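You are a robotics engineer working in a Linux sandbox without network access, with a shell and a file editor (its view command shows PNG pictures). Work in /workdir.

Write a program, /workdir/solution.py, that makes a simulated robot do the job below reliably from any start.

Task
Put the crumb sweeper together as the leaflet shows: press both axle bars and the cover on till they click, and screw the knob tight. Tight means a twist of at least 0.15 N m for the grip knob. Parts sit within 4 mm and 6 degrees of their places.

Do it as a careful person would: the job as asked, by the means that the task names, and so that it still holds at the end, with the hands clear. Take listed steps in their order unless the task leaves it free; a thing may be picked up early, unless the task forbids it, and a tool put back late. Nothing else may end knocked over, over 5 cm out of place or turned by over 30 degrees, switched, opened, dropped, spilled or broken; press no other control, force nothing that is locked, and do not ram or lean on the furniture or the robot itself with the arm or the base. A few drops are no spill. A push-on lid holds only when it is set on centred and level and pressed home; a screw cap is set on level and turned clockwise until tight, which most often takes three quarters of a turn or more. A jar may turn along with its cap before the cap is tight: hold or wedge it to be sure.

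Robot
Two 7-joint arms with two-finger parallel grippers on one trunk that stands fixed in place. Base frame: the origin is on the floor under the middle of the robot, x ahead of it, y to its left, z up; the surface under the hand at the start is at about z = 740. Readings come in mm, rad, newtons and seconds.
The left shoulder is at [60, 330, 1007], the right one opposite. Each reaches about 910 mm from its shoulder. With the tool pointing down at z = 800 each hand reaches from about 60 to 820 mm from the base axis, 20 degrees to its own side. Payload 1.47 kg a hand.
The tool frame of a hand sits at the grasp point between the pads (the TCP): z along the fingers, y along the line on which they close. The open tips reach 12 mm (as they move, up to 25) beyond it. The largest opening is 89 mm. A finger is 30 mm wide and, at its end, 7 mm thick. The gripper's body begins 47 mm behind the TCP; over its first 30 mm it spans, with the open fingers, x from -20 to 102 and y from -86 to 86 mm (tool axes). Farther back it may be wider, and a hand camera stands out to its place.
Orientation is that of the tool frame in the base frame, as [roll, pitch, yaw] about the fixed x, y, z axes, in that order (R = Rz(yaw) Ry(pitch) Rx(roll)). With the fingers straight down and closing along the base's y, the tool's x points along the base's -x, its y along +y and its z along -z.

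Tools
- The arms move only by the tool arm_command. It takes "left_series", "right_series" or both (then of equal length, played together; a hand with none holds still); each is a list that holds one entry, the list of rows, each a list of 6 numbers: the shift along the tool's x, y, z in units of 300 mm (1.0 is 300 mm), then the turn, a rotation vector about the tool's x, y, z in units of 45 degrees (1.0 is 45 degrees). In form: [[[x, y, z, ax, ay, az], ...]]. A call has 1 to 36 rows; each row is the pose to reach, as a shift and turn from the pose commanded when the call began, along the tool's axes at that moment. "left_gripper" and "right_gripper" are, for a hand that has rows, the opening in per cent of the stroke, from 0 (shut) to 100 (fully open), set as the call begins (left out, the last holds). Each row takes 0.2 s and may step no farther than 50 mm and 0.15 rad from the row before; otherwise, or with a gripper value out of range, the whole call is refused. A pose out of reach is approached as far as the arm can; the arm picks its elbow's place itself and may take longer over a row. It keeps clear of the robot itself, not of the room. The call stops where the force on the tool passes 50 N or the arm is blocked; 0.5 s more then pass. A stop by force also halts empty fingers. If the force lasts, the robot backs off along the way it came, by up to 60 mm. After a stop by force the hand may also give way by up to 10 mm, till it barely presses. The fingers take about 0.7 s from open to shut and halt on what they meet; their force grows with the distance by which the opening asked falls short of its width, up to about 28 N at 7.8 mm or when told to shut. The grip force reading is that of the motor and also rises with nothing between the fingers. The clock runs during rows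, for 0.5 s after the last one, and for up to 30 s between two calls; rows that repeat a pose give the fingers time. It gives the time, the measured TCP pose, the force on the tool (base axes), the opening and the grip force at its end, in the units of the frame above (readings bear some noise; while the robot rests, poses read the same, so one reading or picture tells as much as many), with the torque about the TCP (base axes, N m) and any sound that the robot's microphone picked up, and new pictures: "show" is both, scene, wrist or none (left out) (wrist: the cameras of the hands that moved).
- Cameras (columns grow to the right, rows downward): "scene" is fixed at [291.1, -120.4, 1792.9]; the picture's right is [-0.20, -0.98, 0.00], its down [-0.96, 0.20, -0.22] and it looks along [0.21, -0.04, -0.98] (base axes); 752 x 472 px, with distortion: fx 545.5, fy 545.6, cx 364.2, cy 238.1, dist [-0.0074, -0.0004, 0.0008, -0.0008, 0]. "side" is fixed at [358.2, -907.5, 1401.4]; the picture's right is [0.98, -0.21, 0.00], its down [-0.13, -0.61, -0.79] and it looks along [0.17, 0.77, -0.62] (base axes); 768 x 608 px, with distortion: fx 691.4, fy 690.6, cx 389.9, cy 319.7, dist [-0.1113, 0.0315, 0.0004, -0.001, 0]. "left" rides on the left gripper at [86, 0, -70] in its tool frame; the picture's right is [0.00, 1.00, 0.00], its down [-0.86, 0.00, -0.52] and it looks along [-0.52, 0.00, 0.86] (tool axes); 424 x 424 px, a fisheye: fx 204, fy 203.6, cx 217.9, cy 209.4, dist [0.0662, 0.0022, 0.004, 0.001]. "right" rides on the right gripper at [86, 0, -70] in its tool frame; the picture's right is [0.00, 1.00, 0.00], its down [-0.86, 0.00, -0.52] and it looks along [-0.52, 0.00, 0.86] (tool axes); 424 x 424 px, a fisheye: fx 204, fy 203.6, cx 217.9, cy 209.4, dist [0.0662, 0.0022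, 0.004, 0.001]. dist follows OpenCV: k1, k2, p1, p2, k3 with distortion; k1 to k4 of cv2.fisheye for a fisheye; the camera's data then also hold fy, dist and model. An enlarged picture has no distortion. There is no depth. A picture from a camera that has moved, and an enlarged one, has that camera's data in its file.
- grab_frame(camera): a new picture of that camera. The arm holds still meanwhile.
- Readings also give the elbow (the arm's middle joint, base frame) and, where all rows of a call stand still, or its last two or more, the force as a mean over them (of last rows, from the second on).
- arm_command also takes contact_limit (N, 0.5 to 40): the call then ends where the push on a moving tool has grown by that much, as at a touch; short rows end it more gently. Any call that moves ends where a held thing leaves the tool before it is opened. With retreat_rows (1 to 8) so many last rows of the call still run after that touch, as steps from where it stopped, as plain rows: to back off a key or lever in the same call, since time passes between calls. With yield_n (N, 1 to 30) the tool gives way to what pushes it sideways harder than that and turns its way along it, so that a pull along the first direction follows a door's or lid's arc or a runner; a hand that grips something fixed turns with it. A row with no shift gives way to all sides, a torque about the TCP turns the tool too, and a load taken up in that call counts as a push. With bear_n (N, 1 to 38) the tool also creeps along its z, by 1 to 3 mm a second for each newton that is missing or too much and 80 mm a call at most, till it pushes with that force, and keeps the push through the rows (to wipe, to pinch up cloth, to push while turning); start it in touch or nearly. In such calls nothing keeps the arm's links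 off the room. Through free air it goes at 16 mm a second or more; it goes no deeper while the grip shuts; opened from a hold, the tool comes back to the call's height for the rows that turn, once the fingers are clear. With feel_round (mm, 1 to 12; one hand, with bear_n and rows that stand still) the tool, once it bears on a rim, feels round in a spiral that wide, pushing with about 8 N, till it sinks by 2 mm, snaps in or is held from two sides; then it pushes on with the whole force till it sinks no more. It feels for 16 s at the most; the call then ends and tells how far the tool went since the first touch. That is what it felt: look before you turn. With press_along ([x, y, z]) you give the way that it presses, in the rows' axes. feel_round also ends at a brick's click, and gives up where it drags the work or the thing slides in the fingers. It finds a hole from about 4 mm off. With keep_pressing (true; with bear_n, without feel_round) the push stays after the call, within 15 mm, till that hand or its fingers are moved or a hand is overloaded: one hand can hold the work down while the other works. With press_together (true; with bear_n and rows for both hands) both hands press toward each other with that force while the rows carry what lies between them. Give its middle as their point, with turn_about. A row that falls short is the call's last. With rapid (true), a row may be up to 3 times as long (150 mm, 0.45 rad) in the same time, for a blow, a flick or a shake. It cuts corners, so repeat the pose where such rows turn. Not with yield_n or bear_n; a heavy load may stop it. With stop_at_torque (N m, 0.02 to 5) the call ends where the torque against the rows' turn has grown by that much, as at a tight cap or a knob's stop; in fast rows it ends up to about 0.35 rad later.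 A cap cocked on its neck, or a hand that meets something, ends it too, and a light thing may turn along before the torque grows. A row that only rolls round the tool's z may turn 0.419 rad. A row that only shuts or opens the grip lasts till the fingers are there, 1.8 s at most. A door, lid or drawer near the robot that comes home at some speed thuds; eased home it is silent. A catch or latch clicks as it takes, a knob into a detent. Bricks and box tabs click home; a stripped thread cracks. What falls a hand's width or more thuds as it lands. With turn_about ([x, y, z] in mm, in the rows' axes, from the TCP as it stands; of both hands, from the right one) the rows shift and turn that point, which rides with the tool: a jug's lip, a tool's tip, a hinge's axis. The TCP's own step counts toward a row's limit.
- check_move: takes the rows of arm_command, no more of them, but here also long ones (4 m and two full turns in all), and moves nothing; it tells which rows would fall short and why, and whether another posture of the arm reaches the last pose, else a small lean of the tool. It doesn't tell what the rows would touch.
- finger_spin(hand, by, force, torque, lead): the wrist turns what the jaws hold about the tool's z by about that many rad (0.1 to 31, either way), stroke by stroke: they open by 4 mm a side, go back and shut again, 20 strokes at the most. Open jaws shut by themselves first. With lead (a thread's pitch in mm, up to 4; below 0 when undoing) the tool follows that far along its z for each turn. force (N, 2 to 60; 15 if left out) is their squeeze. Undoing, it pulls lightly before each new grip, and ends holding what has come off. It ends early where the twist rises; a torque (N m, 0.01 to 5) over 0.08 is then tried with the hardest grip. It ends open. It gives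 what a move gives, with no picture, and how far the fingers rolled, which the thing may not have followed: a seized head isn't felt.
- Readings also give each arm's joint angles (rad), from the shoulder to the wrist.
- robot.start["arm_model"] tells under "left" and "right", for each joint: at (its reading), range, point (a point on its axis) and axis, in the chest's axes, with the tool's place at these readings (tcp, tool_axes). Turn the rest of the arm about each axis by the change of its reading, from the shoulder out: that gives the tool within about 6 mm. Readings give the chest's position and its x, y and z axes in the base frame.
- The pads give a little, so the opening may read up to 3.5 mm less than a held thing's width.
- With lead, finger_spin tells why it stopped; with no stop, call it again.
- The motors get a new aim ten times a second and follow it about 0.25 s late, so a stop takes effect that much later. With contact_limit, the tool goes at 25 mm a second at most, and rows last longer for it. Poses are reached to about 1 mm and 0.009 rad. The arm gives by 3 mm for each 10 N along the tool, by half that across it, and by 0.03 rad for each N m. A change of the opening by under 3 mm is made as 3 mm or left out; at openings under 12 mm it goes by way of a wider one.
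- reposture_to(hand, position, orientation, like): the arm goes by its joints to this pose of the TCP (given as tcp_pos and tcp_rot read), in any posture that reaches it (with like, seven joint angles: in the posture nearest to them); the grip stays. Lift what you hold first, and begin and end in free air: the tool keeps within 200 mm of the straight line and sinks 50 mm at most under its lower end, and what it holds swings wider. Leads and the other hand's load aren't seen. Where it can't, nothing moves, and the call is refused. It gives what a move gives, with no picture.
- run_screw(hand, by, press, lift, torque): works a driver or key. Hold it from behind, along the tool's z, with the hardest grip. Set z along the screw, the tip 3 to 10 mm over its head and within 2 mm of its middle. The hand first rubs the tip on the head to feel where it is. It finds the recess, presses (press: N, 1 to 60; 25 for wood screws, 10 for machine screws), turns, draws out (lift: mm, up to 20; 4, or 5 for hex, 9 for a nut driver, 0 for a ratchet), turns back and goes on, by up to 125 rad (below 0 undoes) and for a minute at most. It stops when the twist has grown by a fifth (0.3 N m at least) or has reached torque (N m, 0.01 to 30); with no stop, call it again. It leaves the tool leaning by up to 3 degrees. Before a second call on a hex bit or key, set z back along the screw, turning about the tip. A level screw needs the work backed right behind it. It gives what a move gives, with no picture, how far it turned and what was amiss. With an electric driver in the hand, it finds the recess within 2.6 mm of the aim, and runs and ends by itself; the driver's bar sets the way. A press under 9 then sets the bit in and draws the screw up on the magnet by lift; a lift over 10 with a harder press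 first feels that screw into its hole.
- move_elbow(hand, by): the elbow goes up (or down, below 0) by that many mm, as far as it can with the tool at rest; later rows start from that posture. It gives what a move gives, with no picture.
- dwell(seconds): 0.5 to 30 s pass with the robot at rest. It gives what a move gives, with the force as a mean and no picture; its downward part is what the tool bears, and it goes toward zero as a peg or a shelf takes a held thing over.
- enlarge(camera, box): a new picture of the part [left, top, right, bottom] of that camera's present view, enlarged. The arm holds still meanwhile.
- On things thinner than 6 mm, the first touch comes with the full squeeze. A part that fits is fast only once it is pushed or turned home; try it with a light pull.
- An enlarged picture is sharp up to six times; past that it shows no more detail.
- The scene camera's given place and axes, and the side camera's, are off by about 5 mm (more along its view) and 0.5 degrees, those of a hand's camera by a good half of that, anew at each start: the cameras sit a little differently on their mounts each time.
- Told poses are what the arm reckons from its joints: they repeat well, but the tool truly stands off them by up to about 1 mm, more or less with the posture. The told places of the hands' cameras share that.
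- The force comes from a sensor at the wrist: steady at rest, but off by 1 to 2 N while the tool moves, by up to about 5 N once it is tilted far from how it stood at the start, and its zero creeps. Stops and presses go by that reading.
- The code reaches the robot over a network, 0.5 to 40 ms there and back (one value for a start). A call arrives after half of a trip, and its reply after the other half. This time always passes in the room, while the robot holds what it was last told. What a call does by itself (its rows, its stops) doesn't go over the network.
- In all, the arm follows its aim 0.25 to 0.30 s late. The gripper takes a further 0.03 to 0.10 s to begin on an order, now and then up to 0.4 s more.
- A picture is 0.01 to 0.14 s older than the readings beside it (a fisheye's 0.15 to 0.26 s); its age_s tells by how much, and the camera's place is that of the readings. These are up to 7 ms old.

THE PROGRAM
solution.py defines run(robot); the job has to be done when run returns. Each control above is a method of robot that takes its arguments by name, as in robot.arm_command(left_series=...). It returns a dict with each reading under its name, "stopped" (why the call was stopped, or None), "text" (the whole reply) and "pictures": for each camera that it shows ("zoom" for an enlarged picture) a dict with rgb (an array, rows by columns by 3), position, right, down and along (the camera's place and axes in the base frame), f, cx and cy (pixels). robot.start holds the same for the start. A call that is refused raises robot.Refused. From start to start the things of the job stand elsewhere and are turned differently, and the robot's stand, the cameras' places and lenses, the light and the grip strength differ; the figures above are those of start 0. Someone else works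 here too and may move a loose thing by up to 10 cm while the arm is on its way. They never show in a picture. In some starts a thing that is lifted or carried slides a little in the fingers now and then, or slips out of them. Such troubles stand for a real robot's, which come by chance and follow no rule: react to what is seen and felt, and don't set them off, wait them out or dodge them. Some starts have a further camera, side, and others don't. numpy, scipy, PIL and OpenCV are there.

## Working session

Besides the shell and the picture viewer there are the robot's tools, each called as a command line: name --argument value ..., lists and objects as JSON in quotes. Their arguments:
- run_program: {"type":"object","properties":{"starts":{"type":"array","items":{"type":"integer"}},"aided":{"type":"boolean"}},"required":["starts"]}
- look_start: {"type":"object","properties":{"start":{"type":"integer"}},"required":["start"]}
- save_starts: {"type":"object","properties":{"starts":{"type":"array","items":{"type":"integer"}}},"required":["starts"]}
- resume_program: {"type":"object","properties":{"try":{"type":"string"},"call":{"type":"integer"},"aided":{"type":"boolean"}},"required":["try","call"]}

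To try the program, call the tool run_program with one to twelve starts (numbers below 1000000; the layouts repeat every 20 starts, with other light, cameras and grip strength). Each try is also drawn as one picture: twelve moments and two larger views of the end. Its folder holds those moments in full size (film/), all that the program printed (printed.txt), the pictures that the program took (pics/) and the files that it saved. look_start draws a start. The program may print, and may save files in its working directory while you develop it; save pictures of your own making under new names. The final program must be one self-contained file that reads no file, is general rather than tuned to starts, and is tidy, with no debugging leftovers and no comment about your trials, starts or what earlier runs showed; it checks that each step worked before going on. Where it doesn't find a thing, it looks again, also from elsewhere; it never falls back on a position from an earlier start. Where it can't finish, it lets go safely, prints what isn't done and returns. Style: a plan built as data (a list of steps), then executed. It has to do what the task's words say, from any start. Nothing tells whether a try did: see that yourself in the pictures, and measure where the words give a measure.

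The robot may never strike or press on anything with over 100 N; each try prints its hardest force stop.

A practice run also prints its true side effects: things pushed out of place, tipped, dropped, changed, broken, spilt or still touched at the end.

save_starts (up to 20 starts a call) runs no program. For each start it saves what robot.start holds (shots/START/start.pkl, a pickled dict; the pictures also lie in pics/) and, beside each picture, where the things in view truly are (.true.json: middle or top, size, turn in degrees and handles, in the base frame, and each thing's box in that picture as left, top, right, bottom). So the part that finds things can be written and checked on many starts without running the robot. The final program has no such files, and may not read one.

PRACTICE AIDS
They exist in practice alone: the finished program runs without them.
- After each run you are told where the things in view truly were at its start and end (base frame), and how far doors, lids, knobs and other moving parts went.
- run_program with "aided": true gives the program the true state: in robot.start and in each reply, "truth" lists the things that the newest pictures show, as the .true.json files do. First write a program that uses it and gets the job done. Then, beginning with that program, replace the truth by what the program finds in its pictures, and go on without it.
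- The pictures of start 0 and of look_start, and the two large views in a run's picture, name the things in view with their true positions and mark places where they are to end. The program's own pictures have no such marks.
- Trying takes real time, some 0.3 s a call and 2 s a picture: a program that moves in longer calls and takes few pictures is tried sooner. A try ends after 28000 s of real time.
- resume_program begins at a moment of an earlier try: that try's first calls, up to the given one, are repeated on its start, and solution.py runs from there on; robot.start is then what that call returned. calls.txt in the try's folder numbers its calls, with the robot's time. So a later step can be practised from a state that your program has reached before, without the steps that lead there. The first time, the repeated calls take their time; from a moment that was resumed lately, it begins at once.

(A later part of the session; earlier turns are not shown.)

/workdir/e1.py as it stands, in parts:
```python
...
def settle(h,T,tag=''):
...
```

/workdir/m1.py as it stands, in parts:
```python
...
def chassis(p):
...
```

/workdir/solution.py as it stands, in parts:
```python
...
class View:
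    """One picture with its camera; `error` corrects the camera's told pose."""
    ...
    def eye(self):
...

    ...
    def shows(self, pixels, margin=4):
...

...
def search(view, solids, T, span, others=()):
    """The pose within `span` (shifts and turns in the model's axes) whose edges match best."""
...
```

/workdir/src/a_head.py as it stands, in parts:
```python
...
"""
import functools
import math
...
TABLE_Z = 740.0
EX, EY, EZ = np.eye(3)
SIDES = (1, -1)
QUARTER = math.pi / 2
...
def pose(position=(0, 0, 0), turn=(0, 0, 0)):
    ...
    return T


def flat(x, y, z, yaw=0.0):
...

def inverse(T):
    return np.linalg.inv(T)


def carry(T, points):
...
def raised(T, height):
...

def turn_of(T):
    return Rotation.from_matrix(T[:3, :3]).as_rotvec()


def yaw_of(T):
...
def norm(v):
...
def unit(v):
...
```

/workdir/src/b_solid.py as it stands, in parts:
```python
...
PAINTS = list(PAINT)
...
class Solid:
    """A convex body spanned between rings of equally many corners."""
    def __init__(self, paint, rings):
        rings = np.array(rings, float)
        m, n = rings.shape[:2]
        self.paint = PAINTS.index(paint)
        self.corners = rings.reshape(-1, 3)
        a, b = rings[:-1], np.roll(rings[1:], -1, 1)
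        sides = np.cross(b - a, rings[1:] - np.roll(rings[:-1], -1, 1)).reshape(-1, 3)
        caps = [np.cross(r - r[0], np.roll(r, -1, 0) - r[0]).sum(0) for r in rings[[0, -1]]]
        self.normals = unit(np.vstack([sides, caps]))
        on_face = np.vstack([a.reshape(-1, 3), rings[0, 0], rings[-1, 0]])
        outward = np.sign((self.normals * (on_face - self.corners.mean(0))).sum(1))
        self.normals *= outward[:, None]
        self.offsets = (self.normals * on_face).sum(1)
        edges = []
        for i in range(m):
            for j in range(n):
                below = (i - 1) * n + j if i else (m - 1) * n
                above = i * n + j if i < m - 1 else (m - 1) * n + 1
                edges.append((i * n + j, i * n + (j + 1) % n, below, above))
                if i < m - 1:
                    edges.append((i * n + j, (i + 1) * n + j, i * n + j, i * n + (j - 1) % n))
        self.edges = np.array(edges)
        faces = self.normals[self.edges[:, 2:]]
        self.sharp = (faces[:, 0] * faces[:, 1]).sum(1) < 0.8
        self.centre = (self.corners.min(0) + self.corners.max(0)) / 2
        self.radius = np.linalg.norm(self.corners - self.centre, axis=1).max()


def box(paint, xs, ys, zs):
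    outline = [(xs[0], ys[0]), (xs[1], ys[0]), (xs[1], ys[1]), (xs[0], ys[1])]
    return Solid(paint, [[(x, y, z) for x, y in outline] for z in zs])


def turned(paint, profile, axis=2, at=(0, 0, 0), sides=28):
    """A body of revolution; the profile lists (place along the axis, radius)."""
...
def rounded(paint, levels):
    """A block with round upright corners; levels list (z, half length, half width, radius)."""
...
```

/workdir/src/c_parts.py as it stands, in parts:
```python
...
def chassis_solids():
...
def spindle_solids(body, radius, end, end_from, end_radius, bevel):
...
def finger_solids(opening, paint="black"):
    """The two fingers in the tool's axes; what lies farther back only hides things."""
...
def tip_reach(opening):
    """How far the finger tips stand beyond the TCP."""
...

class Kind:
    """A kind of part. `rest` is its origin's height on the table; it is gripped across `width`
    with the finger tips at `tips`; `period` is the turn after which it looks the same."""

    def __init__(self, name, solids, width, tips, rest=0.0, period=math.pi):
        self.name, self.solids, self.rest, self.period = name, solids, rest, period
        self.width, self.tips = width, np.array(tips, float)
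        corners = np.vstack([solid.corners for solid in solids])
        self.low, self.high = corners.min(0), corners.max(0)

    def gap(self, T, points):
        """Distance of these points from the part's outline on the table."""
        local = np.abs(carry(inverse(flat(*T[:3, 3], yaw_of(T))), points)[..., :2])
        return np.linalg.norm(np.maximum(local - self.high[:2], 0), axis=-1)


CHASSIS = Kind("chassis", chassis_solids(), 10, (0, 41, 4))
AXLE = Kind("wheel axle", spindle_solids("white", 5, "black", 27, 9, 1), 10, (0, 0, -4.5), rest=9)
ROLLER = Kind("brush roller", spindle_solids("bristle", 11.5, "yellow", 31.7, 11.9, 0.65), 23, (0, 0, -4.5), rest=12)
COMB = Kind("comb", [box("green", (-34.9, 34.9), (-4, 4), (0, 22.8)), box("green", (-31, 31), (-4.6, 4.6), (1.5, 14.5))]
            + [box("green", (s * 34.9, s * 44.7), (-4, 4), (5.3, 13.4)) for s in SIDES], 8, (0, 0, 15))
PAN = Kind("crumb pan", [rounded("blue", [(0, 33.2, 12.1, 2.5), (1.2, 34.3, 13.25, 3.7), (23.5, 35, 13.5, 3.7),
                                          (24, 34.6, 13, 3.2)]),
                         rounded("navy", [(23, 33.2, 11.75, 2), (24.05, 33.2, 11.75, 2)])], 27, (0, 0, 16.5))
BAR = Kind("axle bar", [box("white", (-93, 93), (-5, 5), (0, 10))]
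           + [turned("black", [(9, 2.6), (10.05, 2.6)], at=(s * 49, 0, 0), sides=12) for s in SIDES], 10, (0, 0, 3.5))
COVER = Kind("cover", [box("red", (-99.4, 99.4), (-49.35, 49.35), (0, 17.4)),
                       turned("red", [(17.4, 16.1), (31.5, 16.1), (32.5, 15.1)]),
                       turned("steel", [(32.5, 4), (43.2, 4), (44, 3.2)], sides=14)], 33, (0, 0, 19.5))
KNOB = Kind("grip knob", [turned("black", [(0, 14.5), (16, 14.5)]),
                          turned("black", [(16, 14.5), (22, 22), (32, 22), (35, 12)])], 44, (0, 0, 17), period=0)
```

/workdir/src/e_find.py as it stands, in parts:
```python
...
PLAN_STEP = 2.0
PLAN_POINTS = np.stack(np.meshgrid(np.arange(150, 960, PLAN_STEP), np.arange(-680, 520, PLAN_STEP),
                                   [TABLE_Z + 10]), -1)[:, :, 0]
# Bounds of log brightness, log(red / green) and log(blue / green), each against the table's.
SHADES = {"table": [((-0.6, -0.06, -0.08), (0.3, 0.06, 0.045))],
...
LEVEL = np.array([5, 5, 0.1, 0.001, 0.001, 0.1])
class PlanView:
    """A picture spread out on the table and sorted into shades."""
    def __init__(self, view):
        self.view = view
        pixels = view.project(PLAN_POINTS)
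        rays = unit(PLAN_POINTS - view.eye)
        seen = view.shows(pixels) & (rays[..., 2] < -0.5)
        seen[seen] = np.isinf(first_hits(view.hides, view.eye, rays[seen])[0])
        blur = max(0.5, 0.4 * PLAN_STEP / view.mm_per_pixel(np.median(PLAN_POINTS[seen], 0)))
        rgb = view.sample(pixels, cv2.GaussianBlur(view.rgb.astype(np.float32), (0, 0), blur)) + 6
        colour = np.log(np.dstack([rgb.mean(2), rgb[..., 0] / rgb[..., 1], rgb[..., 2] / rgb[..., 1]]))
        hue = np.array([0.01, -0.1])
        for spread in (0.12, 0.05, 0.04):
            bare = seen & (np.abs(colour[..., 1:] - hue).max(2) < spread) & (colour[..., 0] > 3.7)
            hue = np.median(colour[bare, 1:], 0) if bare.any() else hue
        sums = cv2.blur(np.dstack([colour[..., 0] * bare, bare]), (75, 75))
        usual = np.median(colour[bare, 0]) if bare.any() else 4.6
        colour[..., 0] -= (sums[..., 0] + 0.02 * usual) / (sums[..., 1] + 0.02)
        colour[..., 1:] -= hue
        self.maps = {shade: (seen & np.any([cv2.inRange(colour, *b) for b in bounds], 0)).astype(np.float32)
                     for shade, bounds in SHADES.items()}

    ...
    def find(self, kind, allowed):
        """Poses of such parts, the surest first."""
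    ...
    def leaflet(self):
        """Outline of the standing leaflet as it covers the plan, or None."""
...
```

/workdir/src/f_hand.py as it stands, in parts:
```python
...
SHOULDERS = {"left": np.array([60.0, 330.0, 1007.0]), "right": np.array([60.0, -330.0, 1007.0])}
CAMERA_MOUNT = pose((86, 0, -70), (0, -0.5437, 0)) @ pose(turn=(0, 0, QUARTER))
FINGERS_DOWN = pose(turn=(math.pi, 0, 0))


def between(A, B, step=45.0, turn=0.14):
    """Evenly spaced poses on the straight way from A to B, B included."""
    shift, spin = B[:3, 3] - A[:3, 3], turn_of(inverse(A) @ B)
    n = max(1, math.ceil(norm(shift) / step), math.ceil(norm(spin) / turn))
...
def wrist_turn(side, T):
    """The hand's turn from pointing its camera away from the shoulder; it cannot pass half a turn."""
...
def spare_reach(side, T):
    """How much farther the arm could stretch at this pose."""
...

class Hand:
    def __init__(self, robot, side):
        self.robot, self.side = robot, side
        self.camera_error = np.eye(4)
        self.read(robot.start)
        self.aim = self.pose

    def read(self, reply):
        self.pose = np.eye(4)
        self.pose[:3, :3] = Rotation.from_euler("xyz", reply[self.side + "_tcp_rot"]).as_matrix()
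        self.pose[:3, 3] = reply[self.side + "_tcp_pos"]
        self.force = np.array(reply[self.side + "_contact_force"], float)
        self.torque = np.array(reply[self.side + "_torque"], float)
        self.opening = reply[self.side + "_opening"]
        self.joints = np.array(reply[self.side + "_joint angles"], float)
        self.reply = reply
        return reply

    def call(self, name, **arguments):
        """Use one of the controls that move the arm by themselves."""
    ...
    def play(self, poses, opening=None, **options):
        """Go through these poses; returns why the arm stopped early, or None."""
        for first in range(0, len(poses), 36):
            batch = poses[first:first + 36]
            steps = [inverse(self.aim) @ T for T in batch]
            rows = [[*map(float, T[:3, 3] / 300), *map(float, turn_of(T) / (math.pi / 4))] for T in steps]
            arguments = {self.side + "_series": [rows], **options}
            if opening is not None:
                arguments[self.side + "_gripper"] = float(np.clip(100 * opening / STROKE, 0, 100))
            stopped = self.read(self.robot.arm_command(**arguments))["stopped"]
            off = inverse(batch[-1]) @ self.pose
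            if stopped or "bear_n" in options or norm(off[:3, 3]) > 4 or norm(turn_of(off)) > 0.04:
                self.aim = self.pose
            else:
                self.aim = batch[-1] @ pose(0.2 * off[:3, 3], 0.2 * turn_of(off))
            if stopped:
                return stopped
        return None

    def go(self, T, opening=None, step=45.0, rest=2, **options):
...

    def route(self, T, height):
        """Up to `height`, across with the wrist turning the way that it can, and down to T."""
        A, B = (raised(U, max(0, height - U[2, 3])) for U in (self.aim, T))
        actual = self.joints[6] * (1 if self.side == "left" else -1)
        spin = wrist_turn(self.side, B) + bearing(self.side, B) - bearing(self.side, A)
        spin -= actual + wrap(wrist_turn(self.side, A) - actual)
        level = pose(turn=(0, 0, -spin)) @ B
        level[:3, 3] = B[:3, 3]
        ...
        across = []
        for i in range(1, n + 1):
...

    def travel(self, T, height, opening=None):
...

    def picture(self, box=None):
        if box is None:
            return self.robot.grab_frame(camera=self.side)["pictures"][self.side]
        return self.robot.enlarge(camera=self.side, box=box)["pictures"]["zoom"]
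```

View /workdir/v/a.png

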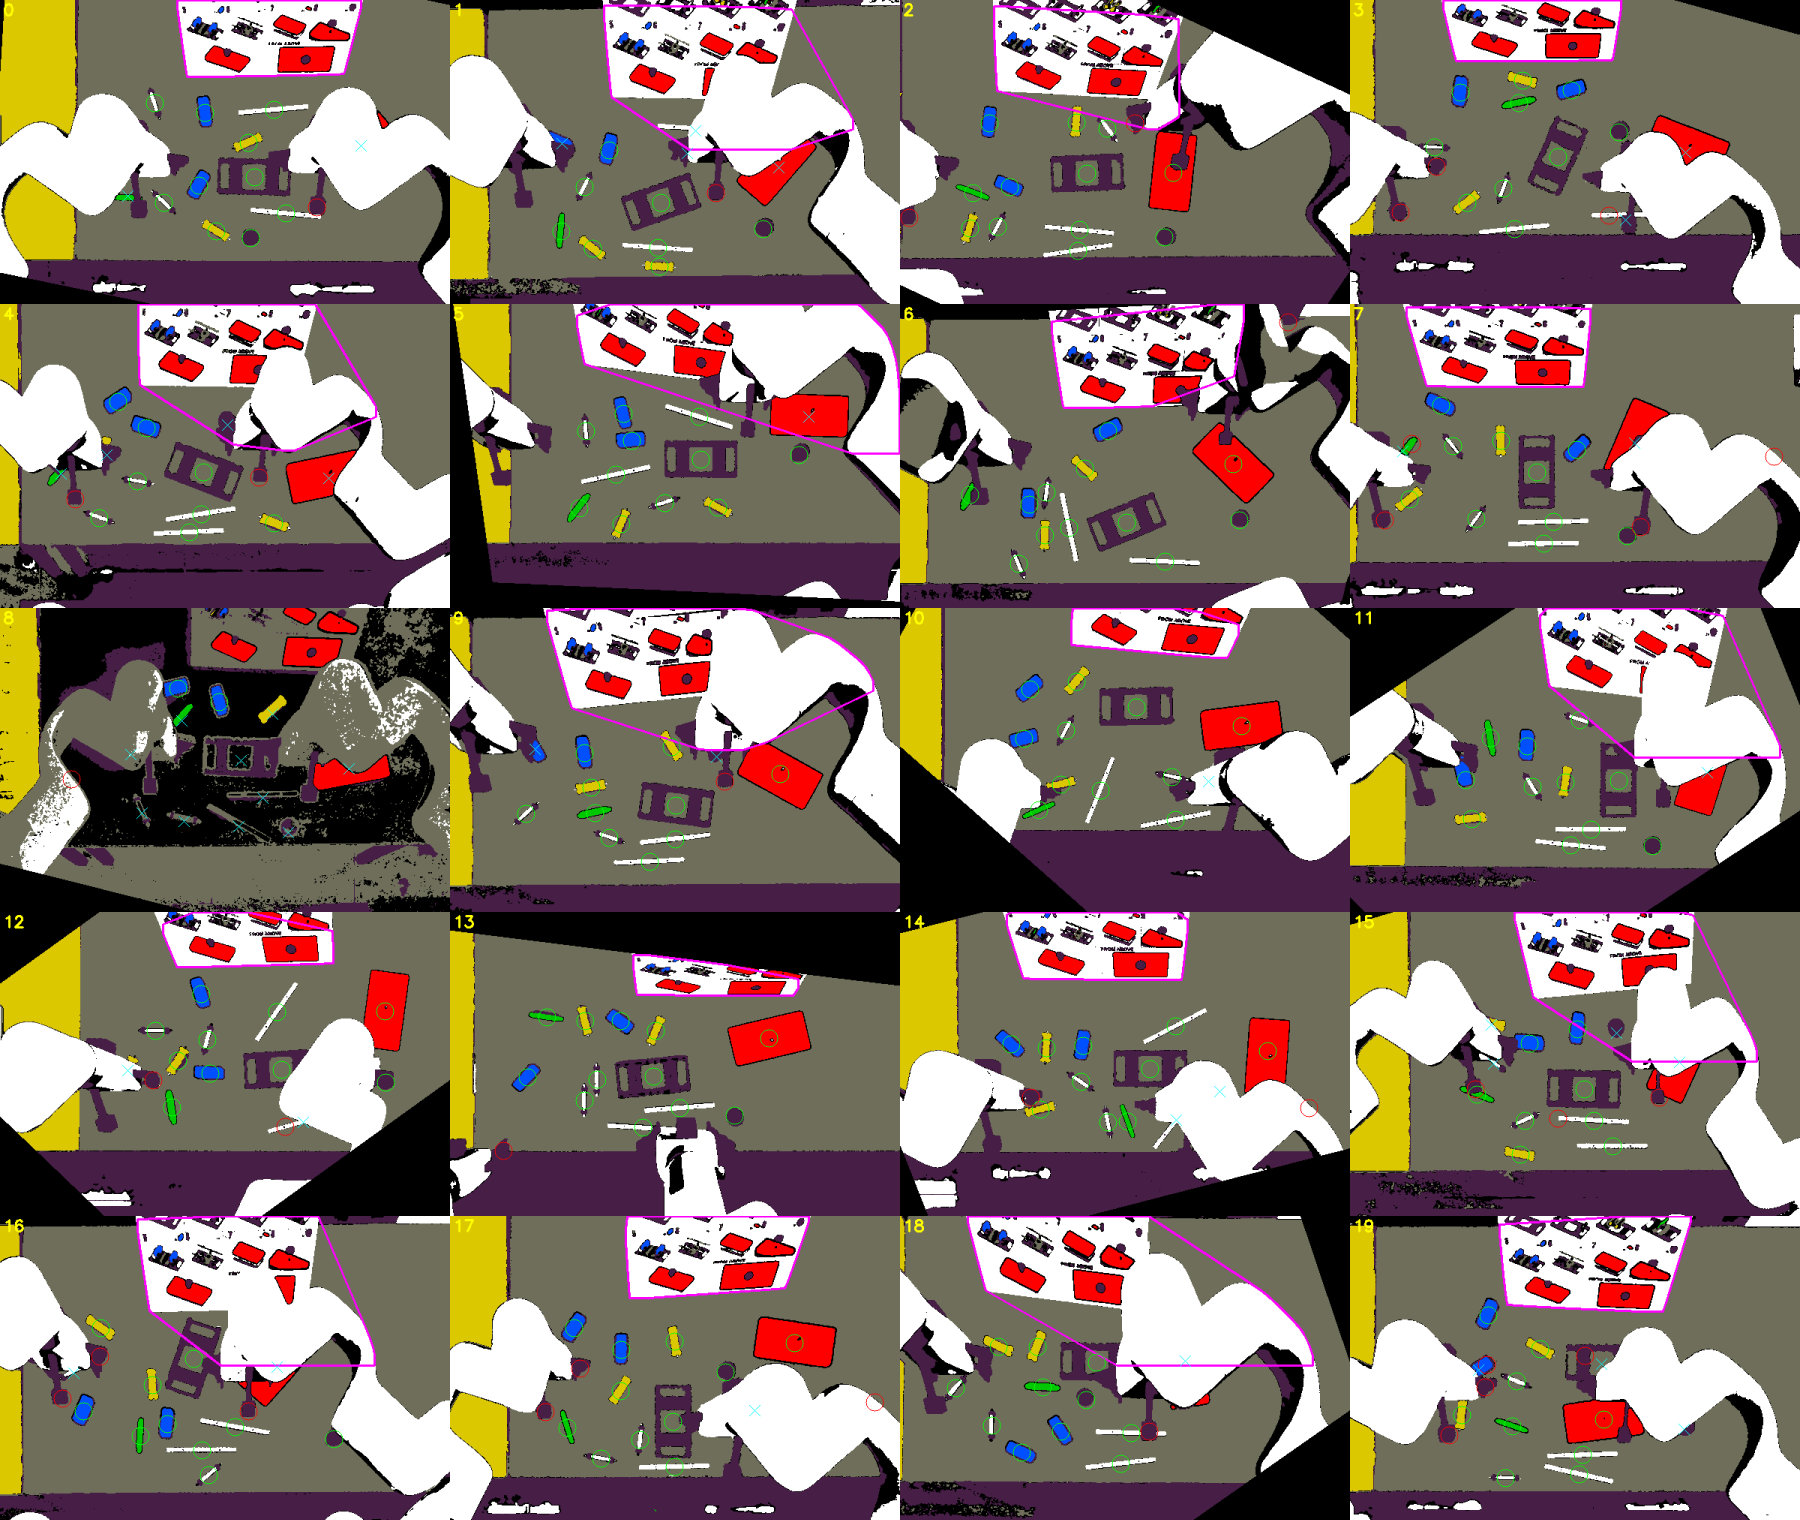

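```bash
cd /workdir; python3 - <<'E'
p='/workdir/src/e_find.py'; s=open(p).read()
a=s.index('        hue = np.array([0.01, -0.1])'); b=s.index('        sums = cv2.blur')
s=s[:a]+'''        lit = seen & (colour[..., 0] > 3.7)
        bins = np.arange(-0.25, 0.15, 0.01)
        counts = np.histogram2d(*colour[lit & WORK_AREA, 1:].T, [bins, bins])[0]
        hue = bins[np.array(np.unravel_index(cv2.GaussianBlur(counts, (0, 0), 1.5).argmax(), counts.shape))] + 0.005
        bare = lit & (np.abs(colour[..., 1:] - hue).max(2) < 0.04)
'''+s[b:]
s=s.replace('''# Bounds of log''','''WORK_AREA = (np.abs(PLAN_POINTS[..., :2] - (500, -40)) < (240, 420)).all(-1)
# Bounds of log''')
open(p,'w').write(s)

p='/workdir/src/b_solid.py'; s=open(p).read()
s=s.replace('''        m, n = rings.shape[:2]
''','''        m, n = rings.shape[:2]
        self.rings = rings
''').replace('''

def box(paint''','''
    def moved(self, T):
        return Solid(PAINTS[self.paint], carry(T, self.rings))


def box(paint''')
open(p,'w').write(s)

p='/workdir/src/c_parts.py'; s=open(p).read()
a=s.index('class Kind:'); 
s=s[:a]+'''class Kind:
    """A kind of part. It is gripped across `width` with the finger tips at the pose `tips`;
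    `rest` is its origin's height over the table, `period` the turn after which it looks the same."""

    def __init__(self, name, solids, width, tips, rest=0.0, period=math.pi):
        self.name, self.solids, self.width, self.tips = name, solids, width, tips
        self.rest, self.period = rest, period
        self.high = np.vstack([solid.corners for solid in solids]).max(0)

    def turns(self):
        return [flat(0, 0, 0, yaw) for yaw in np.arange(0, 6.2, self.period or QUARTER / 2)]

    def grip(self):
        """The part's pose in the tool's axes when it is held as meant."""
        return inverse(self.tips @ FINGERS_DOWN @ flat(0, 0, -tip_reach(self.width)))

    def gap(self, T, points):
        """Distance of these points from the part's outline on the table."""
        local = np.abs(carry(inverse(flat(*T[:3, 3], yaw_of(T))), points)[..., :2])
        return np.linalg.norm(np.maximum(local - self.high[:2], 0), axis=-1)

    def outline(self, T):
        steps = np.linspace(-1, 1, 7)
        return carry(T, np.array([(x, y, 0) for x in steps for y in steps]) * self.high)


CHASSIS = Kind("chassis", chassis_solids(), 10, flat(0, 41, 4))
AXLE = Kind("wheel axle", spindle_solids("white", 5, "black", 27, 9, 1), 10, flat(0, 0, -4.5), rest=9)
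ROLLER = Kind("brush roller", spindle_solids("bristle", 11.5, "yellow", 31.7, 11.9, 0.65), 23.5, flat(0, 0, -4.5),
              rest=12)
COMB = Kind("comb", [box("green", (-34.9, 34.9), (-4, 4), (0, 22.8)), box("green", (-31, 31), (-4.6, 4.6), (1.5, 14.5))]
            + [box("green", (s * 34.9, s * 44.7), (-4, 4), (5.3, 13.4)) for s in SIDES], 8, flat(0, 0, 15))
PAN = Kind("crumb pan", [rounded("blue", [(0, 33.2, 12.1, 2.5), (1.2, 34.3, 13.25, 3.7), (23.5, 35, 13.5, 3.7),
                                          (24, 34.6, 13, 3.2)]),
                         rounded("navy", [(23, 33.2, 11.75, 2), (24.05, 33.2, 11.75, 2)])], 27, flat(0, 0, 16.5))
BAR = Kind("axle bar", [box("white", (-93, 93), (-5, 5), (0, 10))]
           + [turned("black", [(9, 2.6), (10.05, 2.6)], at=(s * 49, 0, 0), sides=12) for s in SIDES],
           10, flat(-21, 0, 4))
COVER = Kind("cover", [box("red", (-99.4, 99.4), (-49.35, 49.35), (0, 17.4)),
                       turned("red", [(17.4, 16.1), (31.5, 16.1), (32.5, 15.1)]),
                       turned("steel", [(32.5, 4), (43.2, 4), (44, 3.2)], sides=14)], 33, flat(0, 0, 20, QUARTER))
KNOB = Kind("grip knob", [turned("black", [(0, 14.5), (16, 14.5)]),
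                          turned("black", [(16, 14.5), (22, 22), (32, 22), (35, 12)])], 43.5, flat(0, 0, 17), period=0)
'''
open(p,'w').write(s)

p='/workdir/src/a_head.py'; s=open(p).read()
s=s.replace('''

def inverse(T):''','''

FINGERS_DOWN = pose(turn=(math.pi, 0, 0))


def inverse(T):''').replace('''def turn_of(T):''','''def levelled(T):
    return flat(*T[:3, 3], yaw_of(T))


def turn_of(T):''')
open(p,'w').write(s)
p='/workdir/src/c_parts.py'; s=open(p).read()
s=s.replace("inverse(flat(*T[:3, 3], yaw_of(T)))","inverse(levelled(T))"); open(p,'w').write(s)

p='/workdir/src/f_hand.py'; s=open(p).read()
s=s.replace("FINGERS_DOWN = pose(turn=(math.pi, 0, 0))\n","")
a=s.index('class Hand:'); b=s.index('    def read(self')
s=s[:a]+'''class Hand:
    def __init__(self, robot, side):
        self.robot, self.side = robot, side
        self.mount, self.mount_support = CAMERA_MOUNT, 0.0
        self.table_z = TABLE_Z
        self.held = None
        self.read(robot.start)
        self.aim = self.pose

'''+s[b:]
s=s.replace('''        self.reply = reply
''','''        self.elbow = np.array(reply[self.side + "_elbow"], float)
        self.reply = reply
''')
s=s.replace("pose(0.2 * off[:3, 3], 0.2 * turn_of(off))","pose(0.1 * off[:3, 3], 0.1 * turn_of(off))")
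a=s.index('    def route(self')
s=s[:a]+'''    def settle(self, T):
        """Go to T as nearly as the arm can; it moves in whole millimetres."""
        self.go(T, step=10)
        miss = (T[:3, 3] - self.pose[:3, 3]) * (1, 1, 0)
        if np.abs(miss).max() > 0.7:
            self.go(pose(np.round(miss) * (np.abs(miss) > 0.7)) @ self.aim)

    def lower(self, depth, limit=4.0, step=2.5):
        """Go straight down until something is touched; tells whether it was."""
        start = self.aim
        stopped = self.go(raised(start, -depth), step=step, rest=1, contact_limit=limit)
        self.aim = raised(start, self.aim[2, 3] - start[2, 3])
        return bool(stopped)

    def bear(self, force, rows=5):
        """Push along the fingers; returns the point, from the TCP, at which the push is met."""
        start, push, twist = self.aim, self.force, self.torque
        self.play([start] * rows, bear_n=force)
        self.aim = raised(start, self.aim[2, 3] - start[2, 3])
        return np.cross(EZ, self.torque - twist) * 1000 / max(self.force[2] - push[2], 1.0)

'''+s[a:]
a=s.index('    def picture(self')
s=s[:a]+'''    def look(self, calibrate=False):
        """A picture of the hand's camera; the empty fingers in it can tell how the camera is mounted."""
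        picture = self.robot.grab_frame(camera=self.side)["pictures"][self.side]
        if calibrate and self.mount_support < 0.9:
            view, fingers = View(picture, self.pose @ CAMERA_MOUNT), finger_solids(self.opening)
            rough = search(view, fingers, self.pose, (10, 8, 10, 0, 0, 0))
            fit = refine(view, fingers, rough, np.array([5, 5, 5, 0.003, 0.003, 0.003]), prior=self.pose)
            if fit.support > self.mount_support:
                self.mount, self.mount_support = inverse(fit.pose) @ view.pose, fit.support
        return View(picture, self.pose @ self.mount, [(finger_solids(self.opening, "unknown"), self.pose)])

    def bulk(self):
        """Rough bodies of the arm, for what it hides from other cameras."""
        wrist = carry(self.pose, -247 * EZ)
        bodies = [([box("unknown", (-50, 125), (-90, 90), (-300, 25))], self.pose)]
        for a, b in ((wrist, self.elbow), (self.elbow, SHOULDERS[self.side])):
            swing = Rotation.align_vectors([unit(b - a)], [EZ])[0].as_rotvec()
            bodies.append(([turned("unknown", [(-60, 85), (norm(b - a) + 60, 85)], sides=8)], pose(a, swing)))
        return bodies
'''
open(p,'w').write(s)
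E
cat > src/g_bench.py <<'E'


# ---------------------------------------------------------------- what is known of the table

class Setback(Exception):
    """This attempt at a step went wrong; the step can be begun again."""


Thing = namedtuple("Thing", "kind pose")
Held = namedtuple("Held", "kind grip")

PARKED = {"left": flat(380, 520, 1000, 1.05) @ FINGERS_DOWN, "right": flat(380, -520, 1000, -1.05) @ FINGERS_DOWN}
LOOKOUTS = [("left", 430, 220), ("right", 430, -360), ("right", 430, -80), ("left", 570, 180), ("right", 570, -300)]
TRAVEL_HEIGHT = TABLE_Z + 125
HAND_CORNERS = np.array([(x, s * y, z) for s in SIDES for x, y, z in
                         [(16, 30, 25), (-16, 30, 25), (20, 86, -47), (-20, 86, -47), (112, 28, -50),
                          (120, 28, -95), (55, 60, -150), (-55, 60, -150)]], float)
LEAFLET_LEAN = 0.4


class Bench:
    """The two hands, the loose parts and the sweeper as far as it is built."""

    def __init__(self, robot, parts):
        self.robot = robot
        self.hands = [Hand(robot, side) for side in SHOULDERS]
        self.active = None
        self.wanted = list(parts)
        self.loose, self.fitted = [], []
        self.chassis, self.sweeper = None, CHASSIS
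        self.leaflet = None

    def use(self, hand):
        """Only one arm is over the table at a time."""
        if self.active not in (None, hand):
            self.active.travel(PARKED[self.active.side], 900)
        self.active = hand

    def add(self, kind, seat):
        self.fitted.append(Thing(kind, seat))
        self.wanted.remove(kind)
        self.sweeper = Kind("sweeper", self.sweeper.solids + [solid.moved(seat) for solid in kind.solids],
                            CHASSIS.width, CHASSIS.tips)

    def forget(self, thing):
        self.loose = [other for other in self.loose if other is not thing]

    def things(self):
        return self.loose + ([] if self.chassis is None else [Thing(self.sweeper, self.chassis)])

    def bodies_near(self, T, but=None):
        return [(thing.kind.solids, thing.pose) for thing in self.things()
                if thing is not but and thing.kind.gap(thing.pose, T[:3, 3]) < 150]

    def clearance(self, points, but=None):
        gaps = [thing.kind.gap(thing.pose, points).min() for thing in self.things() if thing is not but]
        return min(gaps, default=1e3)

    def leaflet_gap(self, points):
        if self.leaflet is None:
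            return 1e3
        return min(LEAFLET_LEAN * (z - TABLE_Z) - cv2.pointPolygonTest(self.leaflet, (x, y), True) for x, y, z in points)

    def strain(self, hand, T):
        """How awkward a pose is for this hand; infinite where it cannot be taken."""
        spare = min(spare_reach(hand.side, U) for U in (T, raised(T, 50)))
        turn, gap = abs(wrist_turn(hand.side, T)), self.leaflet_gap(carry(T, HAND_CORNERS))
        if spare < 5 or turn > 2.5 or gap < 8:
            return math.inf
        return max(0, 70 - spare) + 8 * turn ** 2 + 2 * max(0, 40 - gap)

    def free_spot(self, kind, cost):
        """A bare place with room for the fingers round the part; `cost` rates a pose there."""
        best, best_cost = None, math.inf
        for x, y, yaw in itertools.product(range(340, 601, 20), range(-300, 301, 20), np.arange(8) * QUARTER / 2):
            T = flat(x, y, TABLE_Z + kind.rest, yaw)
            outline = kind.outline(T)
            room = self.clearance(outline)
            crowding = 6 * max(0, 50 - room) + 0.1 * math.hypot(x - 450, y) + max(0, 290 - outline[:, 0].min())
            if room > 12 and crowding < best_cost and crowding + cost(T) < best_cost:
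                best, best_cost = T, crowding + cost(T)
        if best is None:
            raise Setback(f"there is no room to put the {kind.name} down")
        return best

    def open_table(self):
        """The places of the plan at which a part that is not yet known may lie."""
        allowed = np.ones(PLAN_POINTS.shape[:2], np.uint8)
        if self.leaflet is not None:
            cv2.fillConvexPoly(allowed, ((self.leaflet - PLAN_POINTS[0, 0, :2]) / PLAN_STEP).astype(np.int32), 0)
        for thing in self.things():
            allowed[thing.kind.gap(thing.pose, PLAN_POINTS) == 0] = 0
        return allowed

    def missing(self, kind):
        if kind is CHASSIS:
            return self.chassis is None
        return self.wanted.count(kind) - sum(thing.kind is kind for thing in self.loose)

    def spot(self, plan, kinds):
        """Take note of the missing parts of these kinds that a plan view shows."""
        for kind in kinds:
            if kind is CHASSIS and self.chassis is None:
                self.chassis = next(iter(plan.find(self.sweeper, self.open_table())), None)
            elif self.missing(kind) > 0:
                self.loose += [Thing(kind, T) for T in plan.find(kind, self.open_table())[:self.missing(kind)]]

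    def survey(self, needed):
        """Find everything afresh: by the fixed cameras, then by the hands' while a needed part is missing."""
        for hand in self.hands:
            if norm(hand.pose[:3, 3] - PARKED[hand.side][:3, 3]) > 10:
                hand.travel(PARKED[hand.side], 950)
        self.active, self.loose, self.chassis = None, [], None
        kinds = [CHASSIS, COVER, BAR, PAN, ROLLER, AXLE, COMB, KNOB]
        arms = [body for hand in self.hands for body in hand.bulk()]
        for camera in ("scene", "side"):
            if camera in self.robot.start["pictures"] and any(map(self.missing, kinds)):
                plan = PlanView(View(self.robot.grab_frame(camera=camera)["pictures"][camera], hides=arms))
                if self.leaflet is None:
                    self.leaflet = plan.leaflet()
                self.spot(plan, kinds)
        for side, x, y in LOOKOUTS:
            if not any(map(self.missing, needed)):
                return
            hand = next(hand for hand in self.hands if hand.side == side)
            self.use(hand)
            hand.travel(flat(x, y, 960, math.copysign(QUARTER, SHOULDERS[side][1])) @ FINGERS_DOWN, 960, 40)
            self.spot(PlanView(hand.look(calibrate=True)), kinds)
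E
cat > src/h_skills.py <<'E'


# ---------------------------------------------------------------- taking a part up

def grasp_pose(hand, kind, P, lean=0.0):
    """The tool's pose for gripping a part at P, with the wrist leaning toward the shoulder."""
    tips = P @ kind.tips
    away = unit((tips[:3, 3] - SHOULDERS[hand.side]) * (1, 1, 0))
    T = pose(tips[:3, 3], lean * np.cross(away, EZ)) @ pose(-tips[:3, 3]) @ P @ inverse(kind.grip())
    corners = np.array([(x, s * (kind.width / 2 + 14), tip_reach(kind.width)) for x in (-13, 13) for s in SIDES])
    return raised(T, max(0, hand.table_z + 2 - carry(T, corners)[:, 2].min()))


def seat_poses(bench, kind, seat):
    return [bench.chassis @ seat @ turn for turn in kind.turns()]


def seat_strain(bench, hand, kind, seat):
    if seat is None:
        return math.inf
    return min(bench.strain(hand, P @ inverse(kind.grip())) for P in seat_poses(bench, kind, seat))


def choose_grasp(bench, things, seat):
    """The easiest grasp; it is `direct` if the same hand can go on to the seat with it."""
    options = []
    for thing, hand, lean in itertools.product(things, bench.hands, (0, 0.15, 0.3, 0.45)):
        onward = math.inf if lean else seat_strain(bench, hand, thing.kind, seat)
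        for turn in thing.kind.turns():
            P = thing.pose @ turn
            cost = bench.strain(hand, grasp_pose(hand, thing.kind, P, lean)) + min(onward, 300) + 400 * lean
            options.append((cost + 40 * (hand is not bench.active), hand, thing, P, lean, onward < math.inf))
    cost, *grasp = min(options, key=lambda option: option[0])
    if cost == math.inf:
        bench.loose = []
        raise Setback(f"the {things[0].kind.name} is out of reach")
    return grasp


def sight(bench, hand, kind, P, span):
    """Measure a part that should lie near P; it is looked for all round if it is not there."""
    view = hand.look(calibrate=True)
    P = flat(*P[:2, 3], hand.table_z + kind.rest, yaw_of(P))
    others = bench.bodies_near(P)
    rough = search(view, kind.solids, P, (span, span, 0, 0, 0, span / 120 if kind.period else 0), others)
    fit = refine(view, kind.solids, rough, LEVEL, others)
    if fit.support > 0.6:
        return levelled(fit.pose)
    bench.spot(PlanView(view), [CHASSIS if kind is bench.sweeper else kind])
    raise Setback(f"the {kind.name} is not where it was")


def check_hold(hand):
    kind = hand.held.kind
    if abs(hand.opening - kind.width) > 4:
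        hand.held = None
        raise Setback(f"the {kind.name} is not in the fingers")


def measure_held(bench, hand, view):
    """Correct the held part's pose in the hand from a picture; returns it as a body."""
    kind, grip = hand.held
    others, T = bench.bodies_near(hand.pose), hand.pose @ grip
    along = np.abs(grip[0, :3]).round()
    spin = 0.03 if kind is COVER else 0.003
    fit = refine(view, kind.solids, search(view, kind.solids, T, np.r_[3 * along, 0, 0, 0], others),
                 np.r_[0.1 + 2 * along[:2], 0.05, 0.001, 0.001, spin], others, prior=T)
    about = np.abs(grip[1, :3]).round()
    slid = refine(view, kind.solids, search(view, kind.solids, T, np.r_[8 * along + 8 * EZ, 0.2 * about], others),
                  np.r_[0.1 + 3 * along[:2], 3, 0.001 + 0.1 * about[:2], spin], others)
    if slid.support > max(fit.support + 0.15, 0.55):
        fit = slid
    if fit.support > 0.45:
        hand.held = Held(kind, inverse(hand.pose) @ fit.pose)
    return kind.solids, hand.pose @ hand.held.grip


def pick(bench, hand, kind, P, lean):
    bench.use(hand)
    opening = kind.width + 18
    if hand.travel(raised(grasp_pose(hand, kind, P, lean), 50), TRAVEL_HEIGHT, opening):
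        raise Setback("the arm was stopped on its way")
    P = sight(bench, hand, kind, P, 24)
    T = grasp_pose(hand, kind, P, lean)
    if bench.clearance(carry(T, np.array([(x, s * (opening / 2 + 7), 25) for x in (-16, 0, 16) for s in SIDES]))) < 5:
        opening = kind.width + 7
    above = kind.high[2] - kind.tips[2, 3] + 8
    hand.go(raised(T, above), opening)
    P = sight(bench, hand, kind, P, 6)
    T = grasp_pose(hand, kind, P, lean)
    hand.go(raised(T, above - 4), rest=0)
    if hand.lower(above - 4, step=4) and hand.pose[2, 3] > T[2, 3] + 3:
        raise Setback(f"the fingers met something at the {kind.name}")
    hand.grip(0)
    hand.held = Held(kind, squared(kind, inverse(hand.pose) @ P))
    check_hold(hand)
    hand.go(raised(hand.aim, 20), step=10)
    check_hold(hand)
    measure_held(bench, hand, hand.look())


def squared(kind, grip):
    """The pose in the hand once the flat pads have centred and squared the part."""
    tips = grip @ kind.tips
    pitch = math.atan2(-tips[2, 0], tips[0, 0])
    spin = yaw_of(tips) if kind is COVER else 0
    return pose((tips[0, 3], 0, tips[2, 3]), (0, pitch, 0)) @ flat(0, 0, 0, spin) @ FINGERS_DOWN @ inverse(kind.tips)


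def convey(hand, T):
    """Carry the held part, low over the others, to the tool pose T."""
    kind, grip = hand.held
    stopped = hand.travel(T, TABLE_Z + 50 + kind.rest + grip[2, 3])
    check_hold(hand)
    if stopped:
        raise Setback("the arm was stopped on its way")


def release(hand, lift=0.0):
    if lift:
        hand.go(raised(hand.aim, lift), rest=0)
    hand.grip(max(14, hand.held.kind.width + 5))
    hand.held = None
    hand.go(raised(hand.aim, 35), step=15)


def set_aside(bench, hand, next_grasp=lambda P: 0):
    """Put the held part down on a bare piece of table."""
    kind, grip = hand.held
    P = bench.free_spot(kind, lambda P: bench.strain(hand, P @ inverse(grip)) + next_grasp(P))
    convey(hand, raised(P @ inverse(grip), 35))
    measure_held(bench, hand, hand.look())
    hand.go(raised(P @ inverse(hand.held.grip), 12), step=15)
    hand.lower(25)
    release(hand)
    if kind is CHASSIS:
        bench.chassis = P
    else:
        bench.loose.append(Thing(kind, P))


def fetch(bench, kind, seat):
    """Get a part of this kind into a hand that can take it to its seat."""
    for _ in range(3):
        if bench.missing(CHASSIS) or not any(thing.kind is kind for thing in bench.loose):
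            bench.survey([CHASSIS, kind])
        things = [thing for thing in bench.loose if thing.kind is kind]
        if bench.chassis is None or not things:
            raise Setback(f"the {kind.name if things == [] else CHASSIS.name} is not to be seen")
        hand, thing, P, lean, direct = choose_grasp(bench, things, seat)
        bench.forget(thing)
        pick(bench, hand, kind, P, lean)
        if direct:
            return hand
        taker = min(bench.hands, key=lambda other: seat_strain(bench, other, kind, seat))
        set_aside(bench, hand, lambda P: min(bench.strain(taker, grasp_pose(taker, kind, P @ turn))
                                             for turn in kind.turns()))
    raise Setback(f"no hand gets the {kind.name} to its place")


# ---------------------------------------------------------------- putting a part in its place

def measure_sweeper(bench, hand, view, others, span):
    """Correct the sweeper's pose from a picture; only the parts that have no play are measured."""
    firm, rest = list(CHASSIS.solids), list(others)
    for kind, seat in bench.fitted:
        if kind in (BAR, COVER):
            firm += [solid.moved(seat) for solid in kind.solids]
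        else:
            rest.append((kind.solids, bench.chassis @ seat))
    T = flat(*bench.chassis[:2, 3], hand.table_z, yaw_of(bench.chassis))
    T = search(view, bench.sweeper.solids, T, (span, span, 0, 0, 0, span / 200), others)
    rest = [(solids, T @ inverse(bench.chassis) @ U) for solids, U in rest[len(others):]] + list(others)
    fit = refine(view, firm, T, np.array([3, 3, 0.3, 0.002, 0.002, 0.05]), rest)
    if fit.support < 0.5:
        return False
    bench.chassis = fit.pose
    hand.table_z += 0.4 * (fit.pose[2, 3] - hand.table_z)
    return True


def put_in(bench, step):
    """Fetch a part and lower it into its seat by touch; returns the hand, which still holds it."""
    kind = step.kind
    hand = fetch(bench, kind, step.seat)
    seat = step.seat @ min(kind.turns(), key=lambda turn: bench.strain(
        hand, bench.chassis @ step.seat @ turn @ inverse(hand.held.grip)))
    shift = np.zeros(3)

    def goal():
        return levelled(bench.chassis @ seat @ pose(shift)) @ inverse(hand.held.grip)

    def measure(span):
        view = hand.look()
        return measure_sweeper(bench, hand, view, [measure_held(bench, hand, view)], span)

    convey(hand, pose(bench.chassis[:3, :3] @ step.peek(seat)) @ raised(goal(), 42))
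    if not measure(24):
        bench.chassis = None
        raise Setback("the sweeper is not where it was")
    hand.go(raised(goal(), 42), rest=0)
    for _ in range(4):
        hand.go(raised(goal(), step.entry), step=12)
        check_hold(hand)
        measure(3)
        hand.settle(raised(goal(), step.entry))
        hand.lower(step.entry + 3)
        contact = hand.bear(5)
        check_hold(hand)
        part = hand.pose @ hand.held.grip
        if part[2, 3] - (bench.chassis @ seat)[2, 3] < step.home:
            return hand
        lever = carry(inverse(part), hand.pose[:3, 3] + contact) / kind.high
        axis = np.abs(lever[:2]).argmax()
        shift[axis] -= np.sign(lever[axis])
        hand.go(raised(hand.aim, step.entry + 2 - (part[2, 3] - (bench.chassis @ seat)[2, 3])), step=10, rest=0)
    raise Setback(f"the {kind.name} does not go into its place")


def check_seated(bench, hand, step):
    view = hand.look()
    measure_sweeper(bench, hand, view, [(step.kind.solids, bench.chassis @ step.seat)], 4)
    P, others = bench.chassis @ step.seat, [(bench.sweeper.solids, bench.chassis)]
    fit = refine(view, step.kind.solids, search(view, step.kind.solids, P, (3, 2, 5, 0, 0, 0), others),
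                 np.array([2, 2, 2, 0.05, 0.05, 0.05]), others)


def lay_in(bench, step):
    hand = put_in(bench, step)
    release(hand, step.slack)
    check_seated(bench, hand, step)
    bench.add(step.kind, step.seat)


def press_home(hand, what):
    for force in (32, 38):
        hand.bear(force, rows=9)
        if "snap" in str(hand.reply.get("heard")):
            return
    raise Setback(f"the {what} does not click")


def snap_bar(bench, step):
    hand = put_in(bench, step)
    release(hand)
    check_seated(bench, hand, step)
    top = bench.chassis @ step.seat @ flat(0, 0, BAR.high[2] + tip_reach(0))
    hand.go(raised(flat(*top[:3, 3], yaw_of(hand.aim)) @ FINGERS_DOWN, 10), 0, rest=4)
    hand.lower(12)
    press_home(hand, BAR.name)
    hand.go(raised(hand.aim, 35), step=15)
    bench.add(BAR, step.seat)


def snap_cover(bench, step):
    hand = put_in(bench, step)
    press_home(hand, COVER.name)
    hand.go(raised(hand.aim, 0.5))
    release(hand)
    check_seated(bench, hand, step)
    bench.add(COVER, step.seat)


def screw_knob(bench, step):
    hand = put_in(bench, step)
    knob_experiment(bench, hand, step)


def find_chassis(bench, step):
    bench.survey([CHASSIS])
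    if bench.chassis is None:
        raise Setback("the chassis is not to be seen")
E
cat > src/i_plan.py <<'E'


# ---------------------------------------------------------------- the plan

# seat: the part's pose in the chassis's axes. entry: how far over it the part is still free.
# home: how near to it the part must sink. slack: how far it is lifted to free the fingers.
Step = namedtuple("Step", "action kind seat entry home slack peek", defaults=(None, 0, 0, 0, lambda seat: 0 * EZ))


def beside_bar(seat):
    return -0.6 * seat[1, 3] * EY


def behind_cover(seat):
    return -55 * (seat @ COVER.tips)[:3, 0]


PLAN = [
    Step(find_chassis, CHASSIS),
    Step(lay_in, AXLE, flat(77, 0, 9.1, QUARTER), 23, 6, 3),
    Step(lay_in, AXLE, flat(-77, 0, 9.1, QUARTER), 23, 6, 3),
    Step(lay_in, ROLLER, flat(19, 0, 12.3, QUARTER), 23, 5, 2),
    Step(lay_in, ROLLER, flat(-19, 0, 12.3, QUARTER), 23, 5, 2),
    Step(lay_in, COMB, flat(0, 0, 6.4, QUARTER), 17, 4.5, 2),
    Step(lay_in, PAN, flat(48, 0, 3, QUARTER), 27, 3.5, 3),
    Step(lay_in, PAN, flat(-48, 0, 3, QUARTER), 27, 3.5, 3),
    Step(snap_bar, BAR, flat(0, 41, 20), 10, 5, peek=beside_bar),
    Step(snap_bar, BAR, flat(0, -41, 20), 10, 5, peek=beside_bar),
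    Step(snap_cover, COVER, flat(0, 0, 15), 19, 4, peek=behind_cover),
    Step(screw_knob, KNOB, flat(0, 0, 47.5), 16, 30),
]
ATTEMPTS = 6


def recover(bench):
    """Get the working hand empty and clear of the table."""
    hand = bench.active
    if hand is not None:
        hand.go(raised(hand.aim, 30), step=15)
        if hand.held:
            set_aside(bench, hand)


def run(robot):
    bench = Bench(robot, [step.kind for step in PLAN[1:]])
    for number, step in enumerate(PLAN):
        for attempt in range(ATTEMPTS):
            try:
                if attempt:
                    recover(bench)
                step.action(bench, step)
                break
            except Setback as setback:
                print(f"{step.kind.name}: {setback}")
        else:
            print("Not done:", ", ".join(later.kind.name for later in PLAN[number:]))
            break
    bench.use(None)
E
sed -i 's/^import functools$/import functools\nimport itertools/' src/a_head.py
cat > dx.py <<'E'

import pickle,sys,time
np.set_printoptions(precision=2,suppress=True,linewidth=190)
_LOG=[None]; _N=[0]; _B=[None]
def log(*a):
    if _LOG[0] is None: _LOG[0]=open('log.txt','w',buffering=1)
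    print(*a,file=_LOG[0])
def ps(T): return '[%.2f %.2f %.2f] yaw %.2f tilt %.2f'%(*T[:3,3],math.degrees(yaw_of(T)),math.degrees(math.acos(min(1,abs(T[2,2])))))
def tool(x,y,z,yawdeg,lean=0): return flat(x,y,z,math.radians(yawdeg))@FINGERS_DOWN@pose(turn=(0,math.radians(lean),0))
def _who(d=2):
    f=sys._getframe(d); out=[]
    while f and len(out)<3:
        if f.f_code.co_name not in('play','go','<lambda>','_call','_refine','call'): out.append(f.f_code.co_name)
        f=f.f_back
    return '<'.join(out)
class _Robot:
    def __init__(s,r): s._r=r; s.start=r.start; s.Refused=r.Refused
    def __getattr__(s,name):
        def _call(**k):
            try: R=getattr(s._r,name)(**k)
            except s.Refused as e: log('REFUSED',name,e); raise
            _N[0]+=1
            if name=='grab_frame':
                p=dict(R['pictures'][k['camera']]); b=_B[0]
                for h in (b.hands if b else []):
                    if h.side==k['camera']: p.update(tcp=h.pose,open=h.opening,mount=h.mount,table_z=h.table_z,held=h.held and (h.held.kind.name,h.held.grip))
                if b: p.update(chassis=b.chassis,fitted=[(t.kind.name,t.pose) for t in b.fitted],loose=[(t.kind.name,t.pose) for t in b.loose],leaflet=b.leaflet)
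                pickle.dump(p,open('c%03d.pkl'%_N[0],'wb')); log('#%d pic'%_N[0],k['camera'],_who())
            else:
                side=k.get('hand') or ('left' if 'left_series' in k else 'right')
                extra=[(q[:130],R[q]) for q in R if not q.startswith(('left','right','chest')) and q not in('stopped','text','time','pictures','truth')]
                T=np.eye(4); T[:3,:3]=Rotation.from_euler('xyz',R[side+'_tcp_rot']).as_matrix(); T[:3,3]=R[side+'_tcp_pos']
                log('#%d %.0fs'%(_N[0],R['time']),_who(),side[0],ps(T),'F',np.array(R[side+'_contact_force']),'T',np.array(R[side+'_torque']),'o',R[side+'_opening'],'q7 %.2f'%R[side+'_joint angles'][6],*[('STOP '+a[11:18]+str(b)[:(0 if 'as much as' in str(b) else 150)] if a.startswith('stopped') else '%s: %s'%(a,b)) for a,b in extra])
            if 'truth' in R and name=='grab_frame': s.truth=R['truth']
            return R
        return _call
_r0=refine
def _refine(view,solids,T,sigma,others=(),prior=None):
    f=_r0(view,solids,T,sigma,others,prior); w=_who(); b=_B[0]; P=f.pose
    if w.startswith('measure_held'): P=inverse(b.active.held.kind.grip())@inverse(b.active.pose)@P
    if w.startswith('check_seated'): P=inverse(b.chassis)@P
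    if not w.startswith('find'): log('      fit',w.split('<')[0],ps(P),'sup %.2f n %d'%(f.support,f.count))
    return f
refine=_refine
_i0=Bench.__init__
def _init(s,*a): _i0(s,*a); _B[0]=s
Bench.__init__=_init
_s0=Bench.survey
def _survey(s,*a):
    _s0(s,*a); log('SURVEY',None if s.chassis is None else ps(s.chassis),[(t.kind.name.split()[-1],*map(int,t.pose[:2,3])) for t in s.loose])
Bench.survey=_survey
_S0=Setback.__init__
def _sb(s,*a): _S0(s,*a); log('SETBACK',*a)
Setback.__init__=_sb
_p0=pick
def pick(bench,hand,kind,P,lean):
    log('== PICK',kind.name,hand.side,'lean',lean); return _p0(bench,hand,kind,P,lean)
_b0=Hand.bear
def _bear(s,*a,**k):
    c=_b0(s,*a,**k); b=_B[0]
    if s.held and b.chassis is not None:
        P=s.pose@s.held.grip; log('      BEAR',s.held.kind.name,ps(inverse(b.chassis)@P),'contact',carry(inverse(P),s.pose[:3,3]+c)[:2])
    return c
Hand.bear=_bear
_run0=run
def run(robot):
    t=time.time(); _run0(_Robot(robot)); log('END real %.0f s'%(time.time()-t))
E
cat > mk.sh <<'E'
#!/bin/bash
# development build: library parts + logging + experiment
cat src/*.py dx.py "$@" > solution.py; python3 -c "exec(open('solution.py').read())"
E
cat > e3.py <<'E'

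def knob_experiment(bench,hand,step):
    hand.bear(8,rows=6); hand.look()
    pickle.dump(dict(chassis=bench.chassis,mount=hand.mount,side=hand.side,grip=hand.held.grip),open('state.pkl','wb'))
    for i in range(4):
        hand.call('finger_spin',by=6.0,force=20,torque=0.3,lead=1.25); log(hand.reply['text'][-420:]); hand.look()
    hand.held=None; hand.grip(60); hand.go(raised(hand.aim,40)); hand.look()
E
./mk.sh e3.py; python3 m17.py scene 8 | cut -c1-200
```

```text
8 7.9s chassis 9/0 | cover miss | bar 8/0 9/0 | pan 9/0 8/1 | roller 14/0 miss | axle 6/0 7/0 | comb 16/1 | knob 8/0 FALSE(460,-301)
```

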